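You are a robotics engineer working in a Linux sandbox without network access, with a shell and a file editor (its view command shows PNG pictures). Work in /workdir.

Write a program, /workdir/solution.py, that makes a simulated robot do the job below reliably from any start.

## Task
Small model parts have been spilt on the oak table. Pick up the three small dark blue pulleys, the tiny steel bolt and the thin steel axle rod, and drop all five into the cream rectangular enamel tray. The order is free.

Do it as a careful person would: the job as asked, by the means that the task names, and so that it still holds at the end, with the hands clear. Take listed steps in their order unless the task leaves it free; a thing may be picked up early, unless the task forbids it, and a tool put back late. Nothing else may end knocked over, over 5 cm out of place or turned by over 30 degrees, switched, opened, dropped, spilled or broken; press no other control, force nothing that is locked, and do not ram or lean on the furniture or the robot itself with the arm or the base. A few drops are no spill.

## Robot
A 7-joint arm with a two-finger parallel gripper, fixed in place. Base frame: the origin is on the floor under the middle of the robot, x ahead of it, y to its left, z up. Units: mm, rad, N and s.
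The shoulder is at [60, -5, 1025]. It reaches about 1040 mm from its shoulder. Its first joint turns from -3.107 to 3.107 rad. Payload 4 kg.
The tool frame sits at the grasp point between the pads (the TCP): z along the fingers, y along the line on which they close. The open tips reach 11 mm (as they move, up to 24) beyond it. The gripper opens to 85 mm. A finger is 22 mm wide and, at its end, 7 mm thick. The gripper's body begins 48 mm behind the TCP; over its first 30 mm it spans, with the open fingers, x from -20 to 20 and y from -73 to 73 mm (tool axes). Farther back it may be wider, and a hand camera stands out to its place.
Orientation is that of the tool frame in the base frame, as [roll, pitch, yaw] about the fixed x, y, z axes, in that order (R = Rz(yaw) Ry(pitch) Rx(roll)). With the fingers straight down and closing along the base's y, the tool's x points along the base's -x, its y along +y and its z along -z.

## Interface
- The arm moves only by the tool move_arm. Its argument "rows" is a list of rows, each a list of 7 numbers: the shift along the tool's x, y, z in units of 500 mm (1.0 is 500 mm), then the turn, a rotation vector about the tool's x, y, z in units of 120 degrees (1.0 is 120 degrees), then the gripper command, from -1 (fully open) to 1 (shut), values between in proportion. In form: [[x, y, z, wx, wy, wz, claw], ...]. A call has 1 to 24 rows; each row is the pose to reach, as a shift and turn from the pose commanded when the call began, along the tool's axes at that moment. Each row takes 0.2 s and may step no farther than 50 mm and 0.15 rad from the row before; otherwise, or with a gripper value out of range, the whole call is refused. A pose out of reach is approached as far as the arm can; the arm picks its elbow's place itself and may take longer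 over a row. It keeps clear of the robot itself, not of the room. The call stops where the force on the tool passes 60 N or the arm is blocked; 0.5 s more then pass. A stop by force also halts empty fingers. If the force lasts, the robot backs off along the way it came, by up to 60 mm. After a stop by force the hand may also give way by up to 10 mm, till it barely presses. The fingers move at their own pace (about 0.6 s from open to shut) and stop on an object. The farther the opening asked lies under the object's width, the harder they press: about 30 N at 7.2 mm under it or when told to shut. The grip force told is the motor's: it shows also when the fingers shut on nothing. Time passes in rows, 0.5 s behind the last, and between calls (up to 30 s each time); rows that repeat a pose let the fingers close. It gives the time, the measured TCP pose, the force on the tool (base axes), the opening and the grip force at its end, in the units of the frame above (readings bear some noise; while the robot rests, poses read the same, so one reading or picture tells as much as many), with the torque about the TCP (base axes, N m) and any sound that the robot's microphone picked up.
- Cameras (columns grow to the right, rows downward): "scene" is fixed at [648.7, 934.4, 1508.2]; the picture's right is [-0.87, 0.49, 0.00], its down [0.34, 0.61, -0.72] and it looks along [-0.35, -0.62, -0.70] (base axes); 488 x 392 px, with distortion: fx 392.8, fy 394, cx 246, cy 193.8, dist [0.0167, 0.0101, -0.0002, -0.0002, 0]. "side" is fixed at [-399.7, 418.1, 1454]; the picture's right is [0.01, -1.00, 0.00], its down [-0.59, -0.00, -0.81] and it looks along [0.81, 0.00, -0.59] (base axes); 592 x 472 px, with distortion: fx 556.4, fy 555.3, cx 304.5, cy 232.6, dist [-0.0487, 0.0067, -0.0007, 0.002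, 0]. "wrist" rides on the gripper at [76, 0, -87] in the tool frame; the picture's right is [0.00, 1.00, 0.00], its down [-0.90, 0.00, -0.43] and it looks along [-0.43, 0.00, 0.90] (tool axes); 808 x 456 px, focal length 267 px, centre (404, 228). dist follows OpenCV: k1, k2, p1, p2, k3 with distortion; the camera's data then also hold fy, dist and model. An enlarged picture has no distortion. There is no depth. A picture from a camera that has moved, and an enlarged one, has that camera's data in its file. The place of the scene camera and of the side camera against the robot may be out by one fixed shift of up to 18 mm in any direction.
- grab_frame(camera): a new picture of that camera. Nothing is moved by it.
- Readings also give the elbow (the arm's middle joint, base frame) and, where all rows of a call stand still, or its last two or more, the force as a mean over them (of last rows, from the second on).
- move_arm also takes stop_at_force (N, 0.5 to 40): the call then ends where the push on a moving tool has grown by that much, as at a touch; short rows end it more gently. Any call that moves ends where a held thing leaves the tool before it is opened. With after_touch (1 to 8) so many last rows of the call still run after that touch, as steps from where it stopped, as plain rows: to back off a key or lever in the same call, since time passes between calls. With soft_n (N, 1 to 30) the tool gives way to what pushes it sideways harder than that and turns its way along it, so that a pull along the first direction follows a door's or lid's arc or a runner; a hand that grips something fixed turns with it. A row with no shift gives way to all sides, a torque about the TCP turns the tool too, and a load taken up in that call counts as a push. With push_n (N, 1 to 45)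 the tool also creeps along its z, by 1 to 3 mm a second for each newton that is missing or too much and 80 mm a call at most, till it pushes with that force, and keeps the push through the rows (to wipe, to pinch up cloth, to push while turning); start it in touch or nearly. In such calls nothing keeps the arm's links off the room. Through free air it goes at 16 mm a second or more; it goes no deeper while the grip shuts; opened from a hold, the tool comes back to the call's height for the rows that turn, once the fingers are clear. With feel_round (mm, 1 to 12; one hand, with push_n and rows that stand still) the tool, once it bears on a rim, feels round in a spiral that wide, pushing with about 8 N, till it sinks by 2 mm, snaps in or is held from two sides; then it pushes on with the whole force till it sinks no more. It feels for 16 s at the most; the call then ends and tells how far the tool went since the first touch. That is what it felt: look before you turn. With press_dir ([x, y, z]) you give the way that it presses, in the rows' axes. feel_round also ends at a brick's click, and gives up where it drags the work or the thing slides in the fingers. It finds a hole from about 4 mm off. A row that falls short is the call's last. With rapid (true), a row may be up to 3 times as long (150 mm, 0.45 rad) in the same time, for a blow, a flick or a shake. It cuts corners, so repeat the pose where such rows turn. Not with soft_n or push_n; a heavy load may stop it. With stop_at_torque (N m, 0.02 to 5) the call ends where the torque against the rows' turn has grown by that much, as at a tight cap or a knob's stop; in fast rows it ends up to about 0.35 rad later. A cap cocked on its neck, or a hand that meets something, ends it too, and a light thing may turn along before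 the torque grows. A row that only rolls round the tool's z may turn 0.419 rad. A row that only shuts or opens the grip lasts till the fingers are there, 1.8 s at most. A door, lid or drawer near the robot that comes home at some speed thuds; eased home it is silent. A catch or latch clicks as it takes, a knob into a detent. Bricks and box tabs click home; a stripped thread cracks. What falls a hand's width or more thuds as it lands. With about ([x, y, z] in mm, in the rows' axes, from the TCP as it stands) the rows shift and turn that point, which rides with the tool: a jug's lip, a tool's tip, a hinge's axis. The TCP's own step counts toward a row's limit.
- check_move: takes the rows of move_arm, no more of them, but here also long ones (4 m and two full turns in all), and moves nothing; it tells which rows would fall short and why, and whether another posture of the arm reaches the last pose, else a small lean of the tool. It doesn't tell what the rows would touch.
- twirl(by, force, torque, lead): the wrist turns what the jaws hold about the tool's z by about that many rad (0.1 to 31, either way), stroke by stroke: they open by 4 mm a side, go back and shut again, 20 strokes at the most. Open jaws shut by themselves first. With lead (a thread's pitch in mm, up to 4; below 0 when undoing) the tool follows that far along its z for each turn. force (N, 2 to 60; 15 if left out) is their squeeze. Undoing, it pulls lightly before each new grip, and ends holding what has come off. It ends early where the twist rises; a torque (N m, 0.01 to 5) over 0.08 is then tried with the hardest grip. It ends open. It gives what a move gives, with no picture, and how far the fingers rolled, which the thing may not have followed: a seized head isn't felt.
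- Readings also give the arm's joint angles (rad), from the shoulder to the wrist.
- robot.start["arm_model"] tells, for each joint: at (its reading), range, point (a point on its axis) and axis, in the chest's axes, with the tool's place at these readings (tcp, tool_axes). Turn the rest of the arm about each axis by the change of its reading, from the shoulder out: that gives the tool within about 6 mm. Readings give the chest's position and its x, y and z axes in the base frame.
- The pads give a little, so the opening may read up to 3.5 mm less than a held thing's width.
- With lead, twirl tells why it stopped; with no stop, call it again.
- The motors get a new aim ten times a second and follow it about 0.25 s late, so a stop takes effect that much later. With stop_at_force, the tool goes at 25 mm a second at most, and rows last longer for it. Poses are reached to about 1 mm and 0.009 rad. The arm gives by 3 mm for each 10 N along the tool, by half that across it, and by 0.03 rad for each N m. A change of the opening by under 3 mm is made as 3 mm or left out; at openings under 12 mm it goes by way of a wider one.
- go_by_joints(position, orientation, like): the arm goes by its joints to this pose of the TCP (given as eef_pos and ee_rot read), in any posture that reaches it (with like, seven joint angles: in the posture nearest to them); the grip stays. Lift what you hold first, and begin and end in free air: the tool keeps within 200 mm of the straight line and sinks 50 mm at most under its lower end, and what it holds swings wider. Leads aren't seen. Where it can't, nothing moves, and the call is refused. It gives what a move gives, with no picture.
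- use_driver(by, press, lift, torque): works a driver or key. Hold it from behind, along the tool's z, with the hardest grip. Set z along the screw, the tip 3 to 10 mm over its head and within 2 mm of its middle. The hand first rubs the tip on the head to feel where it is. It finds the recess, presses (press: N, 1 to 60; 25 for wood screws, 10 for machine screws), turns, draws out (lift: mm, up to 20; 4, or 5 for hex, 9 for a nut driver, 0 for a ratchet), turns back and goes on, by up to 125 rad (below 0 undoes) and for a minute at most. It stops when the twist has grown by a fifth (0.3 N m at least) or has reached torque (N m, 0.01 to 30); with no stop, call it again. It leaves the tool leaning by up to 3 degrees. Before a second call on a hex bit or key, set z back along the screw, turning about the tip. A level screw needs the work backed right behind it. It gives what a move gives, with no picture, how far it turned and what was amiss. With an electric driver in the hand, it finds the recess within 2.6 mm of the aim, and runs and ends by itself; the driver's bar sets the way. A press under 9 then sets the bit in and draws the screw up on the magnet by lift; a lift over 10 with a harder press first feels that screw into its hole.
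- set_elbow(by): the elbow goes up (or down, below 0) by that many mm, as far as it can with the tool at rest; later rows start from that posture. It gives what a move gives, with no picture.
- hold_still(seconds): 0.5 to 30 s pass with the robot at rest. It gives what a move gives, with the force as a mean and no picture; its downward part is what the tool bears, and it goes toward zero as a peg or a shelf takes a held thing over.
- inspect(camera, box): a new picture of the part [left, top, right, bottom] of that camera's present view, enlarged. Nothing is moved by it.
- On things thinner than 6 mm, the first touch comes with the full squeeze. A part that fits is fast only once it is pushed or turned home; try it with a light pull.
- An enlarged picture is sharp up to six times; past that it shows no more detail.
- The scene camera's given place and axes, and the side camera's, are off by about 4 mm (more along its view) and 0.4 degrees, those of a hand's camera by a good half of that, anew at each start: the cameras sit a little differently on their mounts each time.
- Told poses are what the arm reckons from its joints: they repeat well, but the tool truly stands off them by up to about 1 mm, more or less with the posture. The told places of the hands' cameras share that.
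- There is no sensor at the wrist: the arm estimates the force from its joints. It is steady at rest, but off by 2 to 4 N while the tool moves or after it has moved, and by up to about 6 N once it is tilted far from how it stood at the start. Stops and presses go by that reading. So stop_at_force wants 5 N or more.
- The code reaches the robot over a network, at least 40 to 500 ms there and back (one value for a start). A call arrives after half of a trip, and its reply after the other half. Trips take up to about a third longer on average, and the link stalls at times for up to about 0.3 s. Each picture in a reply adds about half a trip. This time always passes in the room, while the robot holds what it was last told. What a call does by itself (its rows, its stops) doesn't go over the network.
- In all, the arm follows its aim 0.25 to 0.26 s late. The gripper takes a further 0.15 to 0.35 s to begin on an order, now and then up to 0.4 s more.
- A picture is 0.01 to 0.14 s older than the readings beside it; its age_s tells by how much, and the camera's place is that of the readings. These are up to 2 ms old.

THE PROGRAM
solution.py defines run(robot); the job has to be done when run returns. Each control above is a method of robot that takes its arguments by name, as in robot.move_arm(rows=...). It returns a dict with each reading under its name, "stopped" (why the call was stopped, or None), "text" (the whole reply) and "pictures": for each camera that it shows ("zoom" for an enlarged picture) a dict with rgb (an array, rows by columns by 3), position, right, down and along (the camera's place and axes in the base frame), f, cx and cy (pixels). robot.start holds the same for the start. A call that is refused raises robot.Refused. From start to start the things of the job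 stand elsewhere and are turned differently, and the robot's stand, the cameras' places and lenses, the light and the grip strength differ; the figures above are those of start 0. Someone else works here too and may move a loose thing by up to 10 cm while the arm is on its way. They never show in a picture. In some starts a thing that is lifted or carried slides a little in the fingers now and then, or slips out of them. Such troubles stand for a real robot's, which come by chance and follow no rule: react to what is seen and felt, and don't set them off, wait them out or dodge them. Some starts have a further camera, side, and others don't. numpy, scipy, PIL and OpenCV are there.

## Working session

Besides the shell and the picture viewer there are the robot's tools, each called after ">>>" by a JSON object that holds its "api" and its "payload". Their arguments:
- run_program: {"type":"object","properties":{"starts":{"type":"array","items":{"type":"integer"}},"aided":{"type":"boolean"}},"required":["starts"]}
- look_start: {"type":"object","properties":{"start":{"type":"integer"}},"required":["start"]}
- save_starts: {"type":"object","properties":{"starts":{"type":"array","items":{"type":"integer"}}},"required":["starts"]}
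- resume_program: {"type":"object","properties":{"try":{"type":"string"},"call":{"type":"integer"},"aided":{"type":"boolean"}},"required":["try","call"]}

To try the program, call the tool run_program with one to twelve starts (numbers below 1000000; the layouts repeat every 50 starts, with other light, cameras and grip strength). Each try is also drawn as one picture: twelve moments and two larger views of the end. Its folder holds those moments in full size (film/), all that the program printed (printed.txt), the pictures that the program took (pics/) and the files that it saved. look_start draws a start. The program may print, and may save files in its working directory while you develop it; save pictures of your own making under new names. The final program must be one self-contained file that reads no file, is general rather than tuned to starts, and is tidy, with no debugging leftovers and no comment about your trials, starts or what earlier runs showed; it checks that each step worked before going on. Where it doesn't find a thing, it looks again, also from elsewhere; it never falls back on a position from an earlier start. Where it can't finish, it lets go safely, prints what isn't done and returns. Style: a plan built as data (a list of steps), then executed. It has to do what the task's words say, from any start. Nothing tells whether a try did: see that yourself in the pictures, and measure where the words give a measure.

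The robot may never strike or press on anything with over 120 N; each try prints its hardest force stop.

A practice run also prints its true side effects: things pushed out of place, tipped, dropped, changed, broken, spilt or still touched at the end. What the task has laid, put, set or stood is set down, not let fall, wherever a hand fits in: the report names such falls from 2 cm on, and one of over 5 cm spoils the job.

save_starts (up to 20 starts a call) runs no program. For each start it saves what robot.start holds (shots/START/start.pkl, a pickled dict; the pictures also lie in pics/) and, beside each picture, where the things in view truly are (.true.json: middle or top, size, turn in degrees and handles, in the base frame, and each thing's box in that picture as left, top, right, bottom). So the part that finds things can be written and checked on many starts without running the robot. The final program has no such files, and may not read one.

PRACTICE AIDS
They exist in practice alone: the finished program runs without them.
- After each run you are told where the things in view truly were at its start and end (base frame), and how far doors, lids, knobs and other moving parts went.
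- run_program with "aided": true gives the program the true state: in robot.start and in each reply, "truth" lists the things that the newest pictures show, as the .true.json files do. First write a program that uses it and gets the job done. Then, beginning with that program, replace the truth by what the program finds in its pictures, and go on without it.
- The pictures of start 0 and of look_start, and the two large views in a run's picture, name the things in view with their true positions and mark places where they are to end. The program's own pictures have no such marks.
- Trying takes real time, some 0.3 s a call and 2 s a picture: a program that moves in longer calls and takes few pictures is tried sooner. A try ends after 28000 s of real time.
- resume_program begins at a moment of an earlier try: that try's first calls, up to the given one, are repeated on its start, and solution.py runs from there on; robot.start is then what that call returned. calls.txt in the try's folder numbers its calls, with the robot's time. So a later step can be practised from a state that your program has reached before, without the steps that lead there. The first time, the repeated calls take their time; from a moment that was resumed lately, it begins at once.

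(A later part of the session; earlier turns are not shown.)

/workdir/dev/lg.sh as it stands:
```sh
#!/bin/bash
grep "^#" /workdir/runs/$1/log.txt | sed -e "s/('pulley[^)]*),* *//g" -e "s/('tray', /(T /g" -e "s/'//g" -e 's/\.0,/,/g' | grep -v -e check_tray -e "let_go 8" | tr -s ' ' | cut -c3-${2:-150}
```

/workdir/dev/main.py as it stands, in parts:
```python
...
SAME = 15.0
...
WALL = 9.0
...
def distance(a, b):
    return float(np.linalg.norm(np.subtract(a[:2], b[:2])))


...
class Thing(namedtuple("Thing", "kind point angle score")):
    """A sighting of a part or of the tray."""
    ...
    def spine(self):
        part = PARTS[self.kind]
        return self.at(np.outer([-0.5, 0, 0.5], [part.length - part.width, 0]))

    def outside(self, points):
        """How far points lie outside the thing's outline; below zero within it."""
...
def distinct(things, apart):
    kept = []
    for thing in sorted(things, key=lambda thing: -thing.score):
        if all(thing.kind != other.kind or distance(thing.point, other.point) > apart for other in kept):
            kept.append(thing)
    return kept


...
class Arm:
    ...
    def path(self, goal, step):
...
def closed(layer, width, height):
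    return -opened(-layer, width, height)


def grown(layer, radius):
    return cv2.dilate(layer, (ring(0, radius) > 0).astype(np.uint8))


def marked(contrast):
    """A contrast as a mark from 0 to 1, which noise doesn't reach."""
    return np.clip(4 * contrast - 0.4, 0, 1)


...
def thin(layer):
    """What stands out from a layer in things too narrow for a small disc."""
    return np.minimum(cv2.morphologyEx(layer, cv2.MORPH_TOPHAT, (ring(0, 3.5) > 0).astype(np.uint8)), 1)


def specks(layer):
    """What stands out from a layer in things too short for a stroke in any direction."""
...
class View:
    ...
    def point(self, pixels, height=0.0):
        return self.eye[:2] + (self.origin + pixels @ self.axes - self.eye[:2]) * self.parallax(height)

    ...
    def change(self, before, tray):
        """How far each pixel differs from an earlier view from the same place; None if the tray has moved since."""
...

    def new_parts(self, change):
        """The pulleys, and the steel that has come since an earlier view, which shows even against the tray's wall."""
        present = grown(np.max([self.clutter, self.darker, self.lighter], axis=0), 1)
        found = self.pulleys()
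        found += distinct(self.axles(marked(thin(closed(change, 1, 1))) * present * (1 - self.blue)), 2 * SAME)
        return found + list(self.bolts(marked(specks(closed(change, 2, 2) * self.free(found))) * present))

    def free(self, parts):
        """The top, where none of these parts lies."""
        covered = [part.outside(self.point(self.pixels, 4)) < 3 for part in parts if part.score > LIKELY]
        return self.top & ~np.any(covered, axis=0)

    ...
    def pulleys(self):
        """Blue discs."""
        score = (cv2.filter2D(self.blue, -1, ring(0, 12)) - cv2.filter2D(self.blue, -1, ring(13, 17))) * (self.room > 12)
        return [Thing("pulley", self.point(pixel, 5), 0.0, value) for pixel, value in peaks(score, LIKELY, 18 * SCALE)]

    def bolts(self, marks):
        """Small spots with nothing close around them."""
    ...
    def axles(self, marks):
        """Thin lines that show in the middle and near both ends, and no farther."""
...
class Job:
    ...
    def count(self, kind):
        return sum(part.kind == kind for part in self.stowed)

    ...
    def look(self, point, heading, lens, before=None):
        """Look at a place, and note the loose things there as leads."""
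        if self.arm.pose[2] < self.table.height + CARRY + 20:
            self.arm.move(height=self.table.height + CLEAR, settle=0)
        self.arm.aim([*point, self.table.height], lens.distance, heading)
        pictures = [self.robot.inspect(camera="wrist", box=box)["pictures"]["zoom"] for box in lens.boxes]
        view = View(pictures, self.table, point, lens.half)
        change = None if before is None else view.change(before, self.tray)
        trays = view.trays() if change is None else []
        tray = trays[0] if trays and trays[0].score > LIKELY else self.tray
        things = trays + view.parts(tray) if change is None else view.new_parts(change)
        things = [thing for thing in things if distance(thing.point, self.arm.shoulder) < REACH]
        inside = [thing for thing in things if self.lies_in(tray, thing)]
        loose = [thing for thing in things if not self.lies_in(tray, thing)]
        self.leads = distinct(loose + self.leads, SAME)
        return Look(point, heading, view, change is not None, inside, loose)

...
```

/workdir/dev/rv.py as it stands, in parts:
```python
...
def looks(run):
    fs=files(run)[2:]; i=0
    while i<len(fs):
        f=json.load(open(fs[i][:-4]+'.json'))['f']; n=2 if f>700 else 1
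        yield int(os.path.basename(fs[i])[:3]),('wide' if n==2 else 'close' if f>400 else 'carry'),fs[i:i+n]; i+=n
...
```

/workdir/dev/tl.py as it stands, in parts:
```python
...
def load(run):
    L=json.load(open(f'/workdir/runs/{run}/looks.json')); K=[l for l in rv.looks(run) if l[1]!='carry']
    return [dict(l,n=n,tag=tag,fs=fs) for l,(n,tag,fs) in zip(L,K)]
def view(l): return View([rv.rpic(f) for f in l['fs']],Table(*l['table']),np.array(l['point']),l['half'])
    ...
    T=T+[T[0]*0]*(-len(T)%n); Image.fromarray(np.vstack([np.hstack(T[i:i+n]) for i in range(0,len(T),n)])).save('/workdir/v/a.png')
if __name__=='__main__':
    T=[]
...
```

View /workdir/v/a.png

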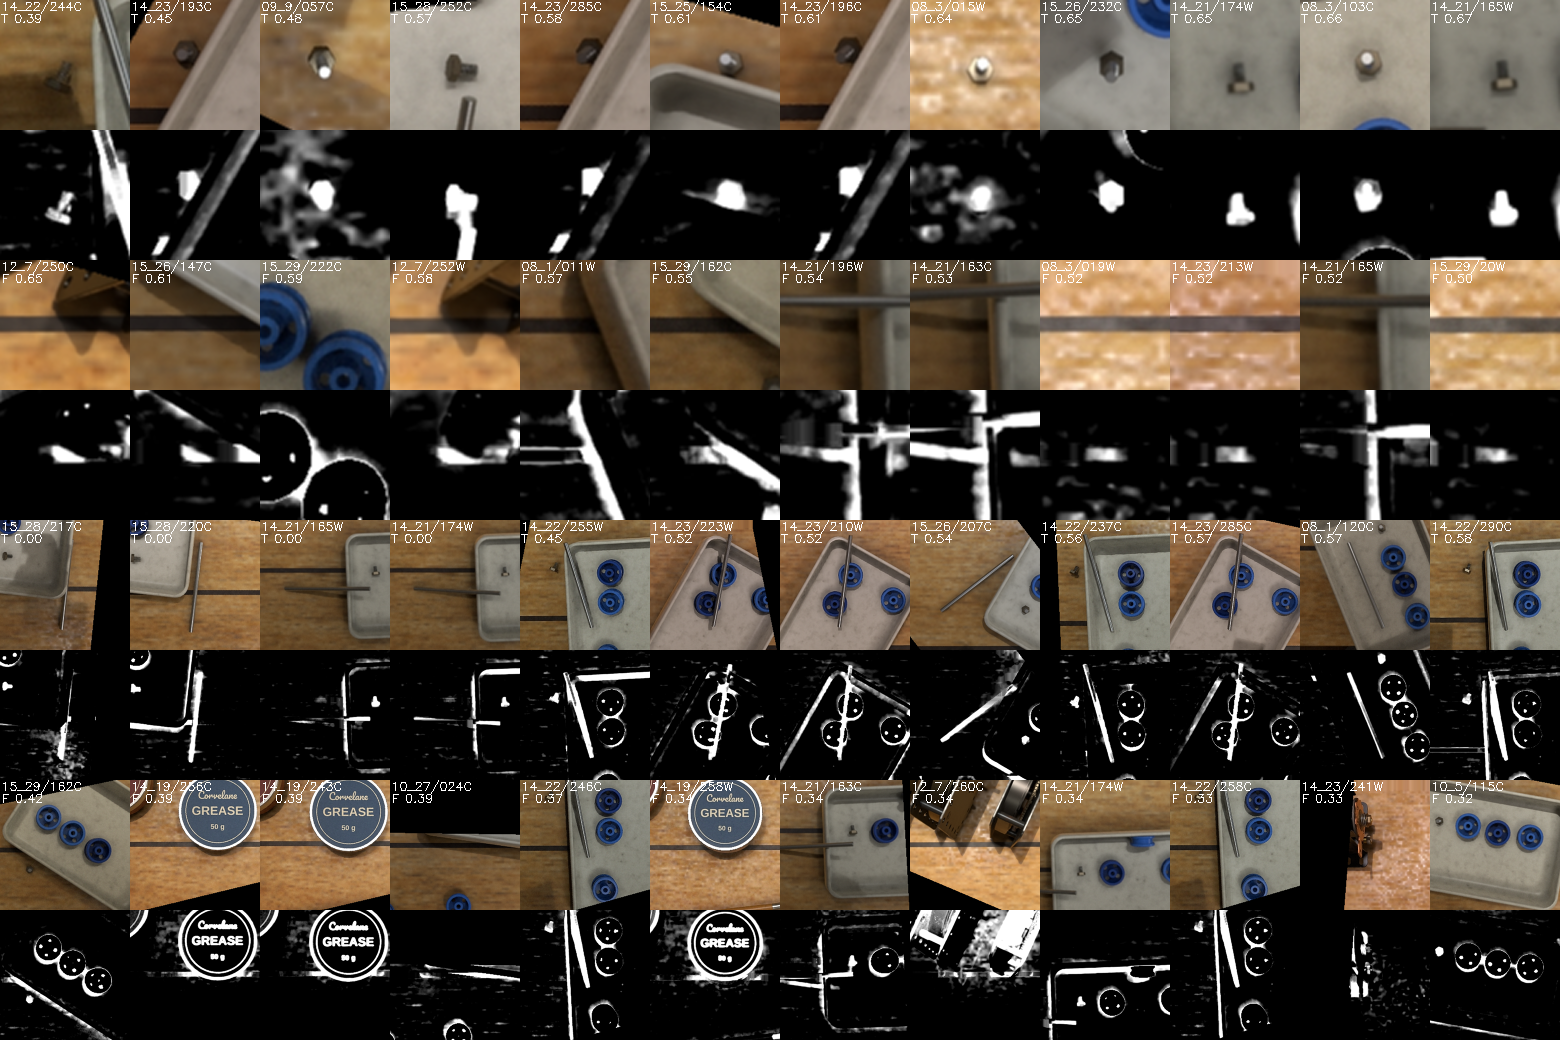

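>>> {"api": "run_program", "payload": {"starts": [51,53,58,60,61,62], "aided": true}}

```text
start 51: the program ran to its end; ended at 339 s after 169 calls; force stops 0; side effects: none; picture: runs/021_start51/film.png
truly, at the start (base frame, mm): small blue pulley middle [374.0, 523.0, 765.0], turned 83.0 degrees; enamel parts tray middle [432.0, 277.0, 772.0], turned 67.0 degrees; small blue pulley middle [717.0, 89.0, 765.0], turned -121.0 degrees; small blue pulley middle [198.0, 477.0, 765.0], turned -79.0 degrees; medium steel axle middle [563.0, 253.0, 762.0], turned 125.0 degrees; brass flywheel middle [541.0, 513.0, 764.0], turned -45.0 degrees; medium perforated strip middle [611.0, 400.0, 761.0], turned -41.0 degrees; grease brush middle [482.0, 626.0, 765.0], turned -37.0 degrees
truly, at the end (base frame, mm): small blue pulley middle [422.0, 318.0, 769.0], turned 92.0 degrees; enamel parts tray middle [432.0, 277.0, 772.0], turned 67.0 degrees; small blue pulley middle [417.0, 266.0, 769.0], turned -36.0 degrees; small blue pulley middle [405.0, 238.0, 769.0], turned -90.0 degrees; small steel bolt middle [439.0, 321.0, 768.0], turned 170.0 degrees; medium steel axle middle [452.0, 263.0, 766.0], turned 157.0 degrees; medium perforated strip middle [611.0, 400.0, 761.0], turned -41.0 degrees; brass flywheel middle [541.0, 513.0, 764.0], turned -45.0 degrees; tie-on ticket middle [614.0, 513.0, 760.0], turned 160.0 degrees; knurled brush cap middle [772.0, 338.0, 814.0], turned -45.0 degrees; grease brush middle [482.0, 626.0, 765.0], turned -37.0 degrees; electric motor shaft middle [771.0, 337.0, 792.0], turned to 0.0 degrees (shut 0.0, open 360.0); red thread middle [699.0, 486.0, 763.0]
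truly, parts that move: electric motor shaft turns from 0 (shut) to 360 (open) degrees: 0 at the start, 0 to 0 on the way, 0 at the end; electric motor reversing lever turns from 0 (shut) to 28 (open) degrees: 0 at the start, 0 to 0 on the way, 0 at the end; nickel motor reversing lever turns from 0 (shut) to 24 (open) degrees: -0 at the start, -0 to -0 on the way, -0 at the end; red motor reversing lever turns from 0 (shut) to 16 (open) degrees: -0 at the start, -0 to -0 on the way, -0 at the end; brown motor brake lever turns from 0 (shut) to 20 (open) degrees: -0 at the start, -0 to -0 on the way, -0 at the end; red motor brake lever turns from 0 (shut) to 14 (open) degrees: -0 at the start, -0 to -0 on the way, -0 at the end; nickel motor brake lever turns from 0 (shut) to 20 (open) degrees: -0 at the start, -0 to -0 on the way, -0 at the end; crackle black clockwork motor drive shaft turns from 0 (shut) to 360 (open) degrees: 0 at the start, 0 to 0 on the way, 0 at the end
axle: dropped
bolt: dropped
bolt: dropped
bolt: the part slipped from the fingers
pulley: the fingers did not close on the pulley
pulley: dropped
All five parts are seen lying in the tray.

start 53: the program ran to its end; ended at 389 s after 172 calls; force stops 0; side effects: none; picture: runs/021_start53/film.png
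truly, at the start (base frame, mm): small blue pulley middle [257.0, 513.0, 765.0], turned -129.0 degrees; enamel parts tray middle [443.0, 453.0, 772.0], turned 55.0 degrees; small blue pulley middle [581.0, 335.0, 765.0], turned -132.0 degrees; small blue pulley middle [277.0, 706.0, 765.0], turned -43.0 degrees; medium steel axle middle [754.0, 293.0, 762.0], turned 105.0 degrees
truly, at the end (base frame, mm): small blue pulley middle [409.0, 426.0, 769.0], turned -98.0 degrees; enamel parts tray middle [443.0, 453.0, 772.0], turned 54.0 degrees; small blue pulley middle [426.0, 450.0, 769.0], turned -102.0 degrees; small blue pulley middle [443.0, 474.0, 769.0], turned -147.0 degrees; small steel bolt middle [462.0, 501.0, 768.0], turned 102.0 degrees; medium steel axle middle [462.0, 441.0, 766.0], turned 145.0 degrees; brass flywheel middle [576.0, 619.0, 764.0], turned -45.0 degrees; medium perforated strip middle [647.0, 506.0, 761.0], turned -41.0 degrees; grease brush middle [518.0, 732.0, 765.0], turned -37.0 degrees; tie-on ticket middle [650.0, 619.0, 760.0], turned 160.0 degrees; red thread middle [734.0, 592.0, 763.0]; grease tin lid middle [573.0, 799.0, 779.0], turned -45.0 degrees; grease tin middle [573.0, 799.0, 771.0], turned -45.0 degrees; knurled brush cap middle [808.0, 444.0, 814.0], turned -45.0 degrees; hard felt polishing block middle [438.0, 849.0, 771.0], turned -30.0 degrees
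truly, parts that move: electric motor shaft turns from 0 (shut) to 360 (open) degrees: 0 at the start, 0 to 0 on the way, 0 at the end; nickel motor reversing lever turns from 0 (shut) to 24 (open) degrees: -0 at the start, -0 to -0 on the way, -0 at the end; nickel motor brake lever turns from 0 (shut) to 20 (open) degrees: -0 at the start, -0 to -0 on the way, -0 at the end; brown motor brake lever turns from 0 (shut) to 20 (open) degrees: -0 at the start, -0 to -0 on the way, -0 at the end; red motor brake lever turns from 0 (shut) to 14 (open) degrees: -0 at the start, -0 to -0 on the way, -0 at the end; red motor reversing lever turns from 0 (shut) to 16 (open) degrees: -0 at the start, -0 to -0 on the way, -0 at the end
axle: the part slipped from the fingers
axle: dropped
bolt: dropped
bolt: dropped
pulley: dropped
All five parts are seen lying in the tray.

start 58: the program ran to its end; ended at 270 s after 134 calls; force stops 0; side effects: none; picture: runs/021_start58/film.png
truly, at the start (base frame, mm): small blue pulley middle [239.0, 644.0, 765.0], turned -74.0 degrees; enamel parts tray middle [467.0, 396.0, 772.0], turned 15.0 degrees; small blue pulley middle [513.0, 279.0, 765.0], turned 17.0 degrees; small blue pulley middle [313.0, 500.0, 765.0], turned -176.0 degrees; medium steel axle middle [779.0, 279.0, 762.0], turned 100.0 degrees; medium perforated strip middle [611.0, 541.0, 761.0], turned -41.0 degrees; knurled brush cap middle [772.0, 480.0, 814.0], turned -45.0 degrees
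truly, at the end (base frame, mm): small blue pulley middle [509.0, 418.0, 769.0], turned -139.0 degrees; enamel parts tray middle [467.0, 396.0, 772.0], turned 15.0 degrees; small blue pulley middle [423.0, 394.0, 769.0], turned -8.0 degrees; small blue pulley middle [458.0, 410.0, 769.0], turned 133.0 degrees; small steel bolt middle [540.0, 383.0, 768.0], turned 145.0 degrees; medium steel axle middle [474.0, 375.0, 766.0], turned 105.0 degrees; medium perforated strip middle [611.0, 541.0, 761.0], turned -41.0 degrees; knurled brush cap middle [772.0, 480.0, 814.0], turned -45.0 degrees; electric motor shaft middle [771.0, 479.0, 792.0], turned to 0.0 degrees (shut 0.0, open 360.0); brass flywheel middle [541.0, 654.0, 764.0], turned -45.0 degrees; electric motor middle [800.0, 468.0, 792.0], turned -45.0 degrees; tie-on ticket middle [614.0, 654.0, 760.0], turned 160.0 degrees; electric motor reversing lever middle [828.0, 434.0, 799.0], turned to 0.0 degrees (shut 0.0, open 28.0); red thread middle [699.0, 628.0, 763.0]
truly, parts that move: electric motor shaft turns from 0 (shut) to 360 (open) degrees: 0 at the start, 0 to 0 on the way, 0 at the end; electric motor reversing lever turns from 0 (shut) to 28 (open) degrees: 0 at the start, 0 to 0 on the way, 0 at the end; nickel motor reversing lever turns from 0 (shut) to 24 (open) degrees: -0 at the start, -0 to -0 on the way, -0 at the end; nickel motor brake lever turns from 0 (shut) to 20 (open) degrees: -0 at the start, -0 to -0 on the way, -0 at the end; brown motor brake lever turns from 0 (shut) to 20 (open) degrees: -0 at the start, -0 to -0 on the way, -0 at the end; red motor brake lever turns from 0 (shut) to 14 (open) degrees: -0 at the start, -0 to -0 on the way, -0 at the end; red motor reversing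 lever turns from 0 (shut) to 16 (open) degrees: -0 at the start, -0 to -0 on the way, -0 at the end; crackle black clockwork motor drive shaft turns from 0 (shut) to 360 (open) degrees: 0 at the start, 0 to 0 on the way, 0 at the end
axle: dropped
bolt: dropped
pulley: dropped
All five parts are seen lying in the tray.

start 60: the program ran to its end; ended at 387 s after 177 calls; force stops 0; side effects: none; picture: runs/021_start60/film.png
truly, at the start (base frame, mm): small blue pulley middle [311.0, 392.0, 765.0], turned -113.0 degrees; enamel parts tray middle [482.0, 306.0, 772.0], turned -137.0 degrees; small blue pulley middle [587.0, 434.0, 765.0], turned -178.0 degrees; small blue pulley middle [250.0, 711.0, 765.0], turned -115.0 degrees; medium steel axle middle [776.0, 127.0, 762.0], turned -29.0 degrees; medium perforated strip middle [611.0, 470.0, 761.0], turned -41.0 degrees; brass flywheel middle [541.0, 584.0, 764.0], turned -45.0 degrees
truly, at the end (base frame, mm): small blue pulley middle [435.0, 379.0, 769.0], turned -117.0 degrees; enamel parts tray middle [475.0, 400.0, 772.0], turned -139.0 degrees; small blue pulley middle [481.0, 418.0, 769.0], turned -177.0 degrees; small blue pulley middle [458.0, 398.0, 769.0], turned -161.0 degrees; small steel bolt middle [507.0, 439.0, 767.0], turned -157.0 degrees; medium steel axle middle [490.0, 380.0, 766.0], turned -49.0 degrees; medium perforated strip middle [611.0, 470.0, 761.0], turned -41.0 degrees; brass flywheel middle [541.0, 584.0, 764.0], turned -45.0 degrees; knurled brush cap middle [772.0, 409.0, 814.0], turned -45.0 degrees; tie-on ticket middle [614.0, 584.0, 760.0], turned 160.0 degrees; electric motor shaft middle [771.0, 408.0, 792.0], turned to 0.0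 degrees (shut 0.0, open 360.0); red thread middle [699.0, 557.0, 763.0]; electric motor middle [800.0, 397.0, 792.0], turned -45.0 degrees; red motor reversing lever middle [786.0, 571.0, 837.0], turned to -0.0 degrees (shut 0.0, open 16.0); electric motor reversing lever middle [828.0, 363.0, 799.0], turned to 0.0 degrees (shut 0.0, open 28.0); red motor brake lever middle [764.0, 560.0, 788.0], turned to -0.0 degrees (shut 0.0, open 14.0)
truly, parts that move: electric motor shaft turns from 0 (shut) to 360 (open) degrees: 0 at the start, 0 to 0 on the way, 0 at the end; electric motor reversing lever turns from 0 (shut) to 28 (open) degrees: 0 at the start, 0 to 0 on the way, 0 at the end; nickel motor reversing lever turns from 0 (shut) to 24 (open) degrees: -0 at the start, -0 to -0 on the way, -0 at the end; nickel motor brake lever turns from 0 (shut) to 20 (open) degrees: -0 at the start, -0 to -0 on the way, -0 at the end; brown motor brake lever turns from 0 (shut) to 20 (open) degrees: -0 at the start, -0 to -0 on the way, -0 at the end; red motor reversing lever turns from 0 (shut) to 16 (open) degrees: -0 at the start, -0 to -0 on the way, -0 at the end; brown motor reversing lever turns from 0 (shut) to -24 (open) degrees: 0 at the start, 0 to 0 on the way, 0 at the end; red motor brake lever turns from 0 (shut) to 14 (open) degrees: -0 at the start, -0 to -0 on the way, -0 at the end
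axle: the part slipped from the fingers
axle: dropped
bolt: dropped
bolt: dropped
pulley: dropped
All five parts are seen lying in the tray.

start 61: the program ran to its end; ended at 287 s after 148 calls; force stops 0; side effects: none; picture: runs/021_start61/film.png
truly, at the start (base frame, mm): small blue pulley middle [185.0, 581.0, 765.0], turned -86.0 degrees; enamel parts tray middle [487.0, 367.0, 772.0], turned -42.0 degrees; small blue pulley middle [597.0, 199.0, 765.0], turned -75.0 degrees; small blue pulley middle [313.0, 449.0, 765.0], turned -168.0 degrees; medium steel axle middle [656.0, 51.0, 762.0], turned -155.0 degrees; brass flywheel middle [541.0, 584.0, 764.0], turned -45.0 degrees
truly, at the end (base frame, mm): small blue pulley middle [527.0, 346.0, 769.0], turned 159.0 degrees; enamel parts tray middle [487.0, 367.0, 772.0], turned -43.0 degrees; small blue pulley middle [483.0, 388.0, 769.0], turned -136.0 degrees; small blue pulley middle [451.0, 384.0, 769.0], turned 99.0 degrees; small steel bolt middle [519.0, 376.0, 768.0], turned -157.0 degrees; medium steel axle middle [498.0, 340.0, 766.0], turned -132.0 degrees; medium perforated strip middle [611.0, 470.0, 761.0], turned -41.0 degrees; brass flywheel middle [541.0, 584.0, 764.0], turned -45.0 degrees; knurled brush cap middle [772.0, 409.0, 814.0], turned -45.0 degrees; tie-on ticket middle [614.0, 584.0, 760.0], turned 160.0 degrees; electric motor shaft middle [771.0, 408.0, 792.0], turned to 0.0 degrees (shut 0.0, open 360.0); red thread middle [699.0, 557.0, 763.0]; electric motor middle [800.0, 397.0, 792.0], turned -45.0 degrees; electric motor reversing lever middle [828.0, 363.0, 799.0], turned to 0.0 degrees (shut 0.0, open 28.0); red motor reversing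 lever middle [786.0, 571.0, 837.0], turned to -0.0 degrees (shut 0.0, open 16.0); red motor brake lever middle [764.0, 560.0, 788.0], turned to -0.0 degrees (shut 0.0, open 14.0)
truly, parts that move: electric motor shaft turns from 0 (shut) to 360 (open) degrees: 0 at the start, 0 to 0 on the way, 0 at the end; electric motor reversing lever turns from 0 (shut) to 28 (open) degrees: 0 at the start, 0 to 0 on the way, 0 at the end; nickel motor brake lever turns from 0 (shut) to 20 (open) degrees: -0 at the start, -0 to -0 on the way, -0 at the end; brown motor brake lever turns from 0 (shut) to 20 (open) degrees: -0 at the start, -0 to -0 on the way, -0 at the end; red motor reversing lever turns from 0 (shut) to 16 (open) degrees: -0 at the start, -0 to -0 on the way, -0 at the end; red motor brake lever turns from 0 (shut) to 14 (open) degrees: -0 at the start, -0 to -0 on the way, -0 at the end; outer terminal nut turns from 0 (shut) to 360 (open) degrees: -0 at the start, -0 to -0 on the way, -0 at the end; outer terminal nut neck slides from 0 (shut) to 1 (open) mm: 0 at the start, 0 to 0 on the way, 0 at the end
axle: dropped
put the axle into the tray: no axle was found
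bolt: dropped
pulley: dropped
All five parts are seen lying in the tray.

start 62: the program ran to its end; ended at 413 s after 204 calls; force stops 0; side effects: none; picture: runs/021_start62/film.png
truly, at the start (base frame, mm): small blue pulley middle [164.0, 625.0, 765.0], turned -119.0 degrees; enamel parts tray middle [390.0, 328.0, 772.0], turned -45.0 degrees; small blue pulley middle [501.0, 171.0, 765.0], turned 22.0 degrees; small blue pulley middle [131.0, 572.0, 765.0], turned -155.0 degrees; medium steel axle middle [591.0, 176.0, 762.0], turned 9.0 degrees; medium perforated strip middle [541.0, 470.0, 761.0], turned -41.0 degrees; brass flywheel middle [470.0, 584.0, 764.0], turned -45.0 degrees; tie-on ticket middle [544.0, 584.0, 760.0], turned 160.0 degrees; grease brush middle [411.0, 696.0, 765.0], turned -37.0 degrees
truly, at the end (base frame, mm): small blue pulley middle [344.0, 354.0, 769.0], turned -64.0 degrees; enamel parts tray middle [390.0, 328.0, 772.0], turned -45.0 degrees; small blue pulley middle [408.0, 291.0, 769.0], turned 145.0 degrees; small blue pulley middle [368.0, 330.0, 769.0], turned 146.0 degrees; medium steel axle middle [414.0, 314.0, 766.0], turned 36.0 degrees; electric motor reversing lever middle [757.0, 363.0, 799.0], turned to 0.0 degrees (shut 0.0, open 28.0); knurled brush cap middle [701.0, 409.0, 814.0], turned -45.0 degrees; electric motor middle [729.0, 397.0, 792.0], turned -45.0 degrees; electric motor shaft middle [700.0, 408.0, 792.0], turned to 0.0 degrees (shut 0.0, open 360.0); smooth black clockwork motor middle [922.0, 344.0, 798.0], turned 20.0 degrees; crackle black clockwork motor middle [889.0, 389.0, 798.0], turned 20.0 degrees; nickel motor brake lever middle [776.0, 464.0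, 808.0], turned to -0.0 degrees (shut 0.0, open 20.0); riveted black clockwork motor middle [861.0, 441.0, 798.0], turned 21.0 degrees
truly, parts that move: electric motor shaft turns from 0 (shut) to 360 (open) degrees: 0 at the start, 0 to 0 on the way, 0 at the end; electric motor reversing lever turns from 0 (shut) to 28 (open) degrees: 0 at the start, 0 to 0 on the way, 0 at the end; nickel motor reversing lever turns from 0 (shut) to 24 (open) degrees: -0 at the start, -0 to -0 on the way, -0 at the end; nickel motor brake lever turns from 0 (shut) to 20 (open) degrees: -0 at the start, -0 to -0 on the way, -0 at the end; brown motor brake lever turns from 0 (shut) to 20 (open) degrees: -0 at the start, -0 to -0 on the way, -0 at the end; brown motor reversing lever turns from 0 (shut) to -24 (open) degrees: 0 at the start, 0 to 0 on the way, 0 at the end; red motor brake lever turns from 0 (shut) to 14 (open) degrees: -0 at the start, -0 to -0 on the way, -0 at the end; red motor reversing lever turns from 0 (shut) to 16 (open) degrees: -0 at the start, -0 to -0 on the way, -0 at the end
axle: dropped
put the axle into the tray: no axle was found
bolt: dropped
pulley: dropped
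put the axle into the tray: no axle was found
Not done: put the axle into the tray
```

```bash
cd /workdir; dev/lg.sh 021_start62 | head -24; echo; dev/lg.sh 021_start61 | head -16; cat dev/t9.py
```

```text
look 8 [109. 729.] 450 [(bolt, 233, 734, 0.36)] 
look 11 [335. 503.] 450 [(T 387, 329, 0.61), (bolt, 347, 397, 0.45)] 
look 14 [562. 277.] 450 [(T 389, 327, 0.74), (axle, 587, 174, 0.76), (bolt, 663, 208, 0.97), (bolt, 667, 386, 0.36)] 
look 17 [789. 51.] 450 [] 
look 19 [389. 327.] 330 [(T 386, 329, 1.14), ] 
look 21 [587. 174.] 235 [(axle, 589, 173, 0.84), (bolt, 665, 206, 0.97)] 
pick [axle, [589.02, 173.34], -1.41, 0.84] [[589.02, 173.34], 1.73, 0, 0]
deliver axle [[589.02, 173.34], 1.73, 0, 0]
let_go 1
look 33 [389. 327.] 330 [(bolt, 430, 274, 0.35), (axle, 427, 291, 0.44)] cmp
tip_in [axle, [426.74, 291.28], -0.94, 0.44]
look 41 [389. 327.] 330 [] cmp
look 43 [434. 292.] 235 [(axle, 413, 318, 0.87), (T 392, 332, 0.62), (bolt, 507, 329, 0.41)] 
look 46 [434. 292.] 450 [(axle, 409, 314, 0.85), (T 387, 329, 1.16), ] 
look 49 [109. 729.] 450 [(bolt, 233, 734, 0.37)] 
look 52 [335. 503.] 450 [(T 387, 329, 0.63), (bolt, 347, 398, 0.48)] 
look 55 [562. 277.] 450 [(axle, 408, 314, 0.86), (T 389, 327, 0.76), (bolt, 663, 209, 0.97)] 
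look 58 [789. 51.] 450 [(bolt, 760, 209, 0.35)] 
look 61 [842. -65.] 450 [] 
look 64 [644. 132.] 450 [(bolt, 663, 208, 0.93)] 
look 67 [417. 358.] 450 [(axle, 410, 313, 0.9), (T 387, 327, 1.13), ] 
look 70 [190. 584.] 450 [] 
look 73 [261. 768.] 450 [] 
look 76 [452. 577.] 450 [(bolt, 565, 618, 0.4)] 

look 8 [151. 768.] 450 [] 
look 11 [377. 541.] 450 [(T 486, 370, 0.54), (bolt, 415, 405, 0.6)] 
look 14 [602. 315.] 450 [(T 488, 368, 1.02), (bolt, 652, 234, 0.95)] 
look 17 [828. 88.] 450 [(axle, 656, 55, 0.91), (bolt, 821, 227, 0.35)] 
look 19 [488. 368.] 330 [(T 486, 368, 1.1), ] 
look 21 [656. 55.] 235 [(axle, 658, 52, 0.92)] 
pick [axle, [657.68, 51.81], -1.14, 0.92] [[647.56, 73.57], -1.14, 0, -24]
deliver axle [[647.56, 73.57], -1.14, 0, -24]
let_go 1
look 33 [488. 368.] 330 [] cmp
look 35 [515. 315.] 235 [(T 489, 367, 0.56), (axle, 513, 319, 0.52)] 
tip_in [axle, [513.29, 318.82], -0.92, 0.52]
look 43 [488. 368.] 330 [] cmp
look 46 [151. 768.] 450 [] 
look 49 [377. 541.] 450 [(T 485, 371, 0.55), (bolt, 415, 407, 0.56)] 
look 52 [602. 315.] 450 [(axle, 499, 343, 0.66), (T 491, 368, 1.04), (bolt, 653, 235, 0.95)] 
from tl import *
T=[]
for a in sys.argv[1:]:
    run,n=a.split(':'); L=load(run); l=[l for l in L if l['n']==int(n)][0]; v=view(l)
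    E=[L[l['before']]] if l.get('before') is not None else [k for k in L if k['n']<l['n'] and k['tag']=='close' and np.linalg.norm(rv.rpic(k['fs'][0])['position']-v.eye)<12]
    if not E: print(a,'no reference'); continue
    tray=Thing('tray',np.array(l['tray'][:2]),l['tray'][2],1); c=v.change(view(E[0]),tray)
    print(a,c is not None,[(f.kind,*f.point.round().astype(int).tolist(),round(f.score,2),tray.outside(f.spine()).round().astype(int).tolist()[::1 if f.kind=='axle' else 3]) for f in (v.parts(tray) if c is None else v.new_parts(c)) if f.kind!='pulley'],'| truth',[t['centre'] for t in l['truth'] if t['name'] in('small steel bolt','medium steel axle')])
    T.append(tile(v,tray.point,a[4:]))
    if c is not None: v.rgb=np.dstack([marked(thin(closed(c,1,1)))*255,c*400,marked(specks(closed(c,2,2)))*255])
    T.append(tile(v,tray.point,''))
save(T)
```

```bash
cd /workdir; python3 dev/t9.py 021_start62:33 021_start62:41 021_start61:33 021_start61:43
```

```text
Traceback (most recent call last):
  File "/workdir/dev/t9.py", line 4, in <module>
    run,n=a.split(':'); L=load(run); l=[l for l in L if l['n']==int(n)][0]; v=view(l)
                                       ~~~~~~~~~~~~~~~~~~~~~~~~~~~~~~~~^^^
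IndexError: list index out of range
```

```bash
cd /workdir; cat > dev/pn.py <<'E'
# call number of a look in the log -> picture number
import sys,re; sys.path.insert(0,'/workdir/dev')
from tl import load
out=[]
for a in sys.argv[1:]:
    run,n=a.split(':'); C=[int(m) for m in re.findall(r'^# look (\d+)',open(f'/workdir/runs/{run}/log.txt').read(),re.M)]
    out.append(f"{run}:{load(run)[C.index(int(n))]['n']}")
print(*out)
E
python3 dev/t9.py $(python3 dev/pn.py 021_start62:33 021_start62:41 021_start61:33 021_start61:43)
```

```text
021_start62:43 True [('axle', 427, 291, 0.44, [-41, -20, 22]), ('bolt', 430, 274, 0.35, [-6])] | truth [[667.0, 208.0, 764.0], [427.0, 298.0, 779.0]]
021_start62:55 True [] | truth [[667.0, 208.0, 764.0], [414.0, 313.0, 766.0]]
021_start61:44 True [] | truth [[515.0, 323.0, 780.0]]
021_start61:58 True [] | truth [[500.0, 341.0, 766.0]]
```

View /workdir/v/a.png

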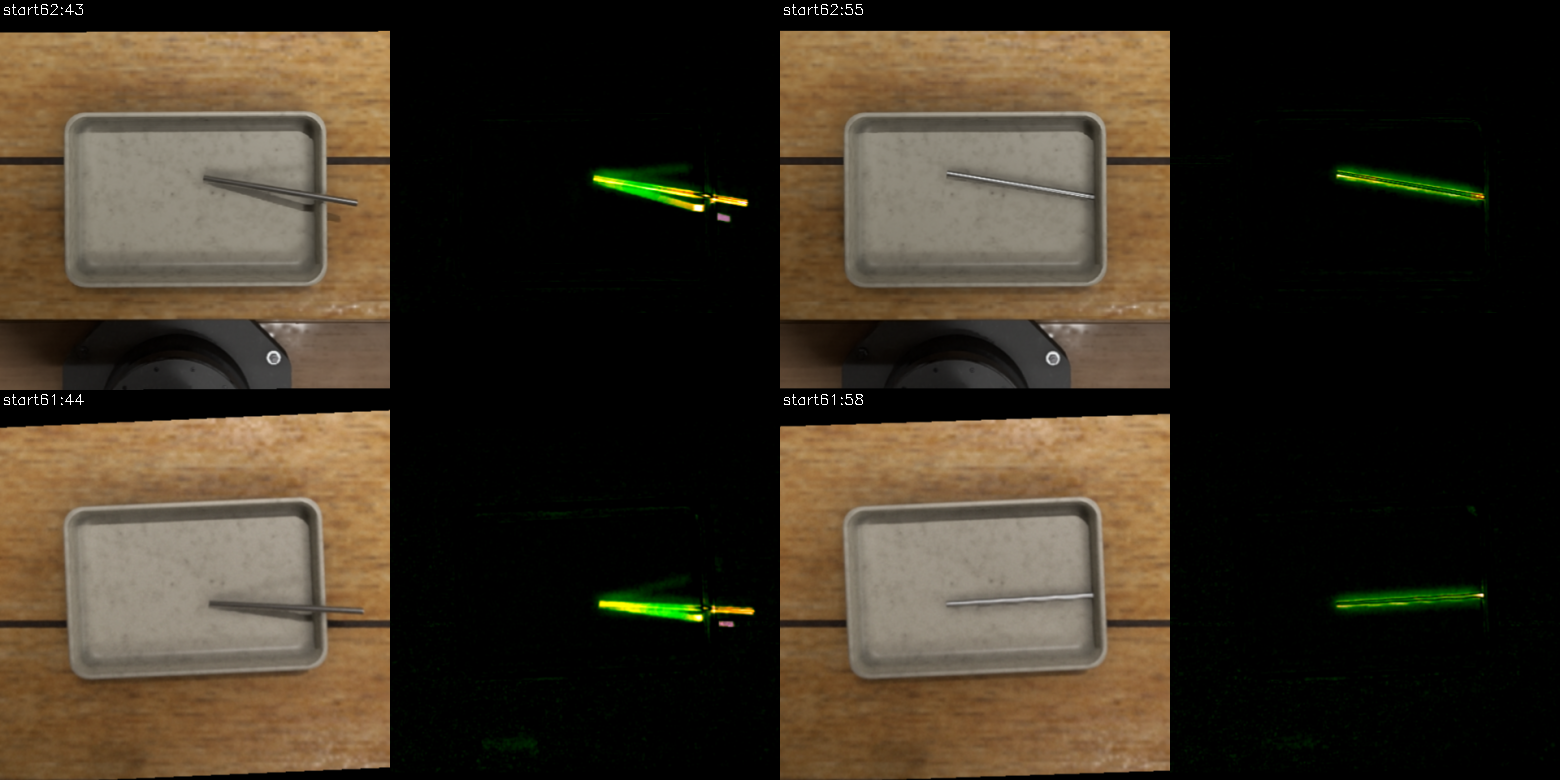

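```bash
cd /workdir; cat > dev/t10.py <<'E'
# all compared looks: scores of new steel parts and of false sightings
from tl import *
import glob,inspect
from multiprocessing import Pool
N=dict(bolt='small steel bolt',axle='medium steel axle')
def work(run):
    L=load(run); out=[]
    for l in L:
        if l.get('before') is None: continue
        v=view(l); ref=L[l['before']]; tray=Thing('tray',np.array(l['tray'][:2]),l['tray'][2],1); c=v.change(view(ref),tray)
        if c is None: continue
        F=[f for f in (v.new_parts(tray,c) if 'tray' in inspect.signature(v.new_parts).parameters else v.new_parts(c)) if f.kind!='pulley']
        for k in N:
            for t in [t for t in l['truth'] if t['name']==N[k]][:1]:
                p=np.array(t['centre'][:2]); old=any(u['name']==N[k] and distance(u['centre'],p)<3 for u in ref['truth'])
                m=[f for f in F if f.kind==k and distance(f.point,p)<(10 if k=='bolt' else 22)]; F=[f for f in F if not any(f is x for x in m)]
                if tray.outside(p)>25 or old: continue
                f=max(m,key=lambda f:f.score,default=None); z=t['centre'][2]
                true='rim' if z>771 else 'in' if tray.outside(p)<-2 and z>=765.5+(k=='bolt') else 'out'
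                said='none' if f is None else 'in' if tray.outside(f.spine()).max()<-3 else 'edge' if tray.outside(f.spine()).max()<3 and tray.outside(f.point)<-3 else 'loose'
                out.append((k,true,said,f.score if f else 0,f"{run[1:3]}_{run[9:]}:{l['n']}"))
        out+=[(f.kind,'false','in' if tray.outside(f.spine()).max()<-3 else 'loose',-f.score,f"{run[1:3]}_{run[9:]}:{l['n']}") for f in F if f.score>0.36]
    return out
if __name__=='__main__':
    cv2.setNumThreads(1); R=[f.split('/')[-2] for a in sys.argv[1:] for f in sorted(glob.glob(f'/workdir/runs/{a}*/looks.json'))]
    O=sum(Pool(2).map(work,R,1),[])
    for key in sorted({o[:3] for o in O}):
        S=sorted([o for o in O if o[:3]==key],key=lambda o:o[3]); print(*key,len(S),'|',' '.join('%d(%s)'%(abs(o[3])*100,o[4]) if i<5 else '%d'%(abs(o[3])*100) for i,o in enumerate(S[:22])))
E
time python3 dev/t10.py 019 020 021
```

```text
axle in in 9 | 40(19_58:80) 41(19_57:91) 53(21_58:89) 58(19_51:101) 60(19_53:104) 61 63 64 84
axle in none 4 | 0(21_61:58) 0(21_61:119) 0(21_62:55) 0(21_62:124)
axle out loose 8 | 65(19_56:63) 73(21_58:67) 77(19_57:60) 79(19_53:71) 79(19_56:89) 82 83 84
axle out none 1 | 0(19_57:44)
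axle rim loose 2 | 43(21_62:43) 50(19_58:70)
axle rim none 2 | 0(19_52:447) 0(21_61:44)
bolt false in 2 | 41(19_58:80) 38(19_58:70)
bolt in in 9 | 70(21_62:124) 85(21_53:134) 90(21_61:119) 94(21_58:107) 94(19_56:180) 97 99 99 99
bolt in none 1 | 0(19_52:447)
bolt out loose 14 | 68(19_51:141) 73(19_51:158) 75(19_58:191) 76(21_51:112) 83(19_58:106) 87 90 92 92 93 93 94 97 99
real	1m20.438s
user	2m26.991s
sys	0m2.491s
```

```bash
cd /workdir; python3 - <<'E'
s=open('dev/main.py').read()
def rep(a,b):
    global s
    assert s.count(a)==1,(s.count(a),a)
    s=s.replace(a,b)
rep("""        found += distinct(self.axles(marked(thin(closed(change, 1, 1))) * present * (1 - self.blue)), 2 * SAME)
""","""        lines = np.maximum(marked(thin(closed(change, 1, 1))) * present,
                           closed(np.maximum(self.darker, self.lighter), 1, 1) * marked(4 * grown(change, 1)))
        found += distinct(self.axles(lines * (1 - self.blue)), 2 * SAME)
""")
open('dev/main.py','w').write(s)
E
time python3 dev/t10.py 019 020 021;  python3 dev/t9.py 019_start52:447 019_start57:44 019_start58:80 019_start58:70
```

```text
axle false in 4 | 66(19_53:104) 53(19_51:59) 45(21_51:158) 38(21_51:63)
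axle false loose 1 | 40(21_60:213)
axle in in 12 | 51(19_58:80) 65(19_56:132) 68(21_58:89) 69(21_51:63) 75(21_53:81) 77 79 80 81 83 83 93
axle in none 1 | 0(19_53:104)
axle out loose 8 | 61(19_56:89) 65(19_56:63) 67(19_53:43) 70(19_51:59) 71(19_51:71) 73 74 76
axle out none 1 | 0(19_57:44)
axle rim edge 1 | 39(19_52:447)
axle rim loose 3 | 34(21_62:43) 41(21_61:44) 66(19_58:70)
bolt in in 9 | 83(21_62:124) 85(21_53:134) 90(21_61:119) 94(21_58:107) 94(19_56:180) 97 99 99 99
bolt in none 1 | 0(19_52:447)
bolt out loose 14 | 68(19_51:141) 73(19_51:158) 75(19_58:191) 76(21_51:112) 83(19_58:106) 87 90 92 92 93 93 94 97 99
019_start52:447 True [('axle', 547, 326, 0.39, [0, -43, -44])] | truth [[526.0, 343.0, 768.0], [548.0, 329.0, 777.0]]
019_start57:44 True [] | truth [[473.0, 337.0, 764.0], [360.0, 459.0, 762.0]]
019_start58:80 True [('axle', 501, 364, 0.52, [-6, -13, -7])] | truth [[502.0, 368.0, 766.0]]
019_start58:70 True [('axle', 527, 365, 0.67, [20, -7, -10])] | truth [[527.0, 372.0, 780.0]]
real	1m29.411s
user	2m40.272s
sys	0m2.555s
```

```bash
cd /workdir; python3 dev/t9.py 019_start52:447 019_start57:44 019_start53:104 019_start51:59 019_start51:158 021_start60:213 021_start51:158 019_start51:101 2>&1 | tail -12
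```

```text
019_start52:447 True [('axle', 547, 326, 0.39, [0, -43, -44])] | truth [[526.0, 343.0, 768.0], [548.0, 329.0, 777.0]]
019_start57:44 True [] | truth [[473.0, 337.0, 764.0], [360.0, 459.0, 762.0]]
019_start53:104 True [('axle', 444, 440, 0.66, [-6, -5, -4])] | truth [[430.0, 461.0, 766.0]]
019_start51:59 True [('axle', 521, 271, 0.7, [28, 15, 2]), ('axle', 523, 327, 0.53, [-6, -6, -6])] | truth [[752.0, 184.0, 764.0], [522.0, 273.0, 762.0]]
019_start51:158 True [('bolt', 497, 312, 0.74, [8])] | truth [[498.0, 315.0, 764.0], [467.0, 331.0, 766.0]]
021_start60:213 True [('axle', 489, 377, 0.78, [-25, -25, -25]), ('axle', 424, 421, 0.41, [2, 2, 2])] | truth [[507.0, 439.0, 767.0], [490.0, 380.0, 766.0]]
021_start51:158 True [('axle', 472, 251, 0.45, [-5, -5, -4])] | truth [[439.0, 321.0, 768.0], [452.0, 263.0, 766.0]]
019_start51:101 True [('axle', 473, 326, 0.82, [-27, -27, -27])] | truth [[473.0, 328.0, 766.0]]
```

```bash
cd /workdir; python3 - <<'E'
s=open('dev/main.py').read()
a=s.index("    def new_parts(self"); b=s.index("    def free(self, parts)")
s=s[:a]+'''    def new_parts(self, tray, change):
        """The pulleys, and the steel that has come since an earlier view, which shows even against the tray's wall."""
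        shaded = np.maximum(self.darker, self.lighter)
        present = grown(np.maximum(self.clutter, shaded), 1)
        on_floor = closed(shaded, 1, 1) * marked(4 * grown(change, 1)) * (tray.outside(self.point(self.pixels)) < -WALL)
        lines = np.maximum(marked(thin(closed(change, 1, 1))) * present, on_floor) * (1 - self.blue)
        found = self.pulleys() + distinct(self.axles(lines), 2 * SAME)
        return found + list(self.bolts(marked(specks(closed(change, 2, 2) * self.free(found))) * present))

'''+s[b:]
s=s.replace("view.new_parts(change)","view.new_parts(tray, change)")
open('dev/main.py','w').write(s)
E
sed -i 's/v.new_parts(c)/v.new_parts(tray,c)/' dev/t9.py
time python3 dev/t10.py 019 020 021;  python3 dev/t9.py 019_start52:447 019_start57:44 019_start53:104 021_start62:43
```

```text
axle in in 13 | 59(19_58:80) 64(19_53:104) 65(19_56:132) 68(21_58:89) 69(21_51:63) 75 78 79 81 81 81 83 93
axle out loose 8 | 65(19_56:63) 73(21_58:67) 77(19_57:60) 79(19_53:71) 79(19_56:89) 82 83 84
axle out none 1 | 0(19_57:44)
axle rim in 1 | 41(19_52:447)
axle rim loose 1 | 57(19_58:70)
axle rim none 2 | 0(21_61:44) 0(21_62:43)
bolt false in 1 | 39(19_58:70)
bolt in in 9 | 83(21_62:124) 85(21_53:134) 90(21_61:119) 94(21_58:107) 94(19_56:180) 97 99 99 99
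bolt in none 1 | 0(19_52:447)
bolt out loose 14 | 68(19_51:141) 73(19_51:158) 75(19_58:191) 76(21_51:112) 83(19_58:106) 87 90 92 92 93 93 94 97 99
019_start52:447 True [('axle', 539, 332, 0.42, [-10, -43, -47])] | truth [[526.0, 343.0, 768.0], [548.0, 329.0, 777.0]]
019_start57:44 True [] | truth [[473.0, 337.0, 764.0], [360.0, 459.0, 762.0]]
019_start53:104 True [('axle', 430, 463, 0.64, [-29, -29, -30])] | truth [[430.0, 461.0, 766.0]]
021_start62:43 True [('bolt', 430, 274, 0.35, [-6])] | truth [[667.0, 208.0, 764.0], [427.0, 298.0, 779.0]]
real	1m33.356s
user	2m49.172s
sys	0m2.646s
```

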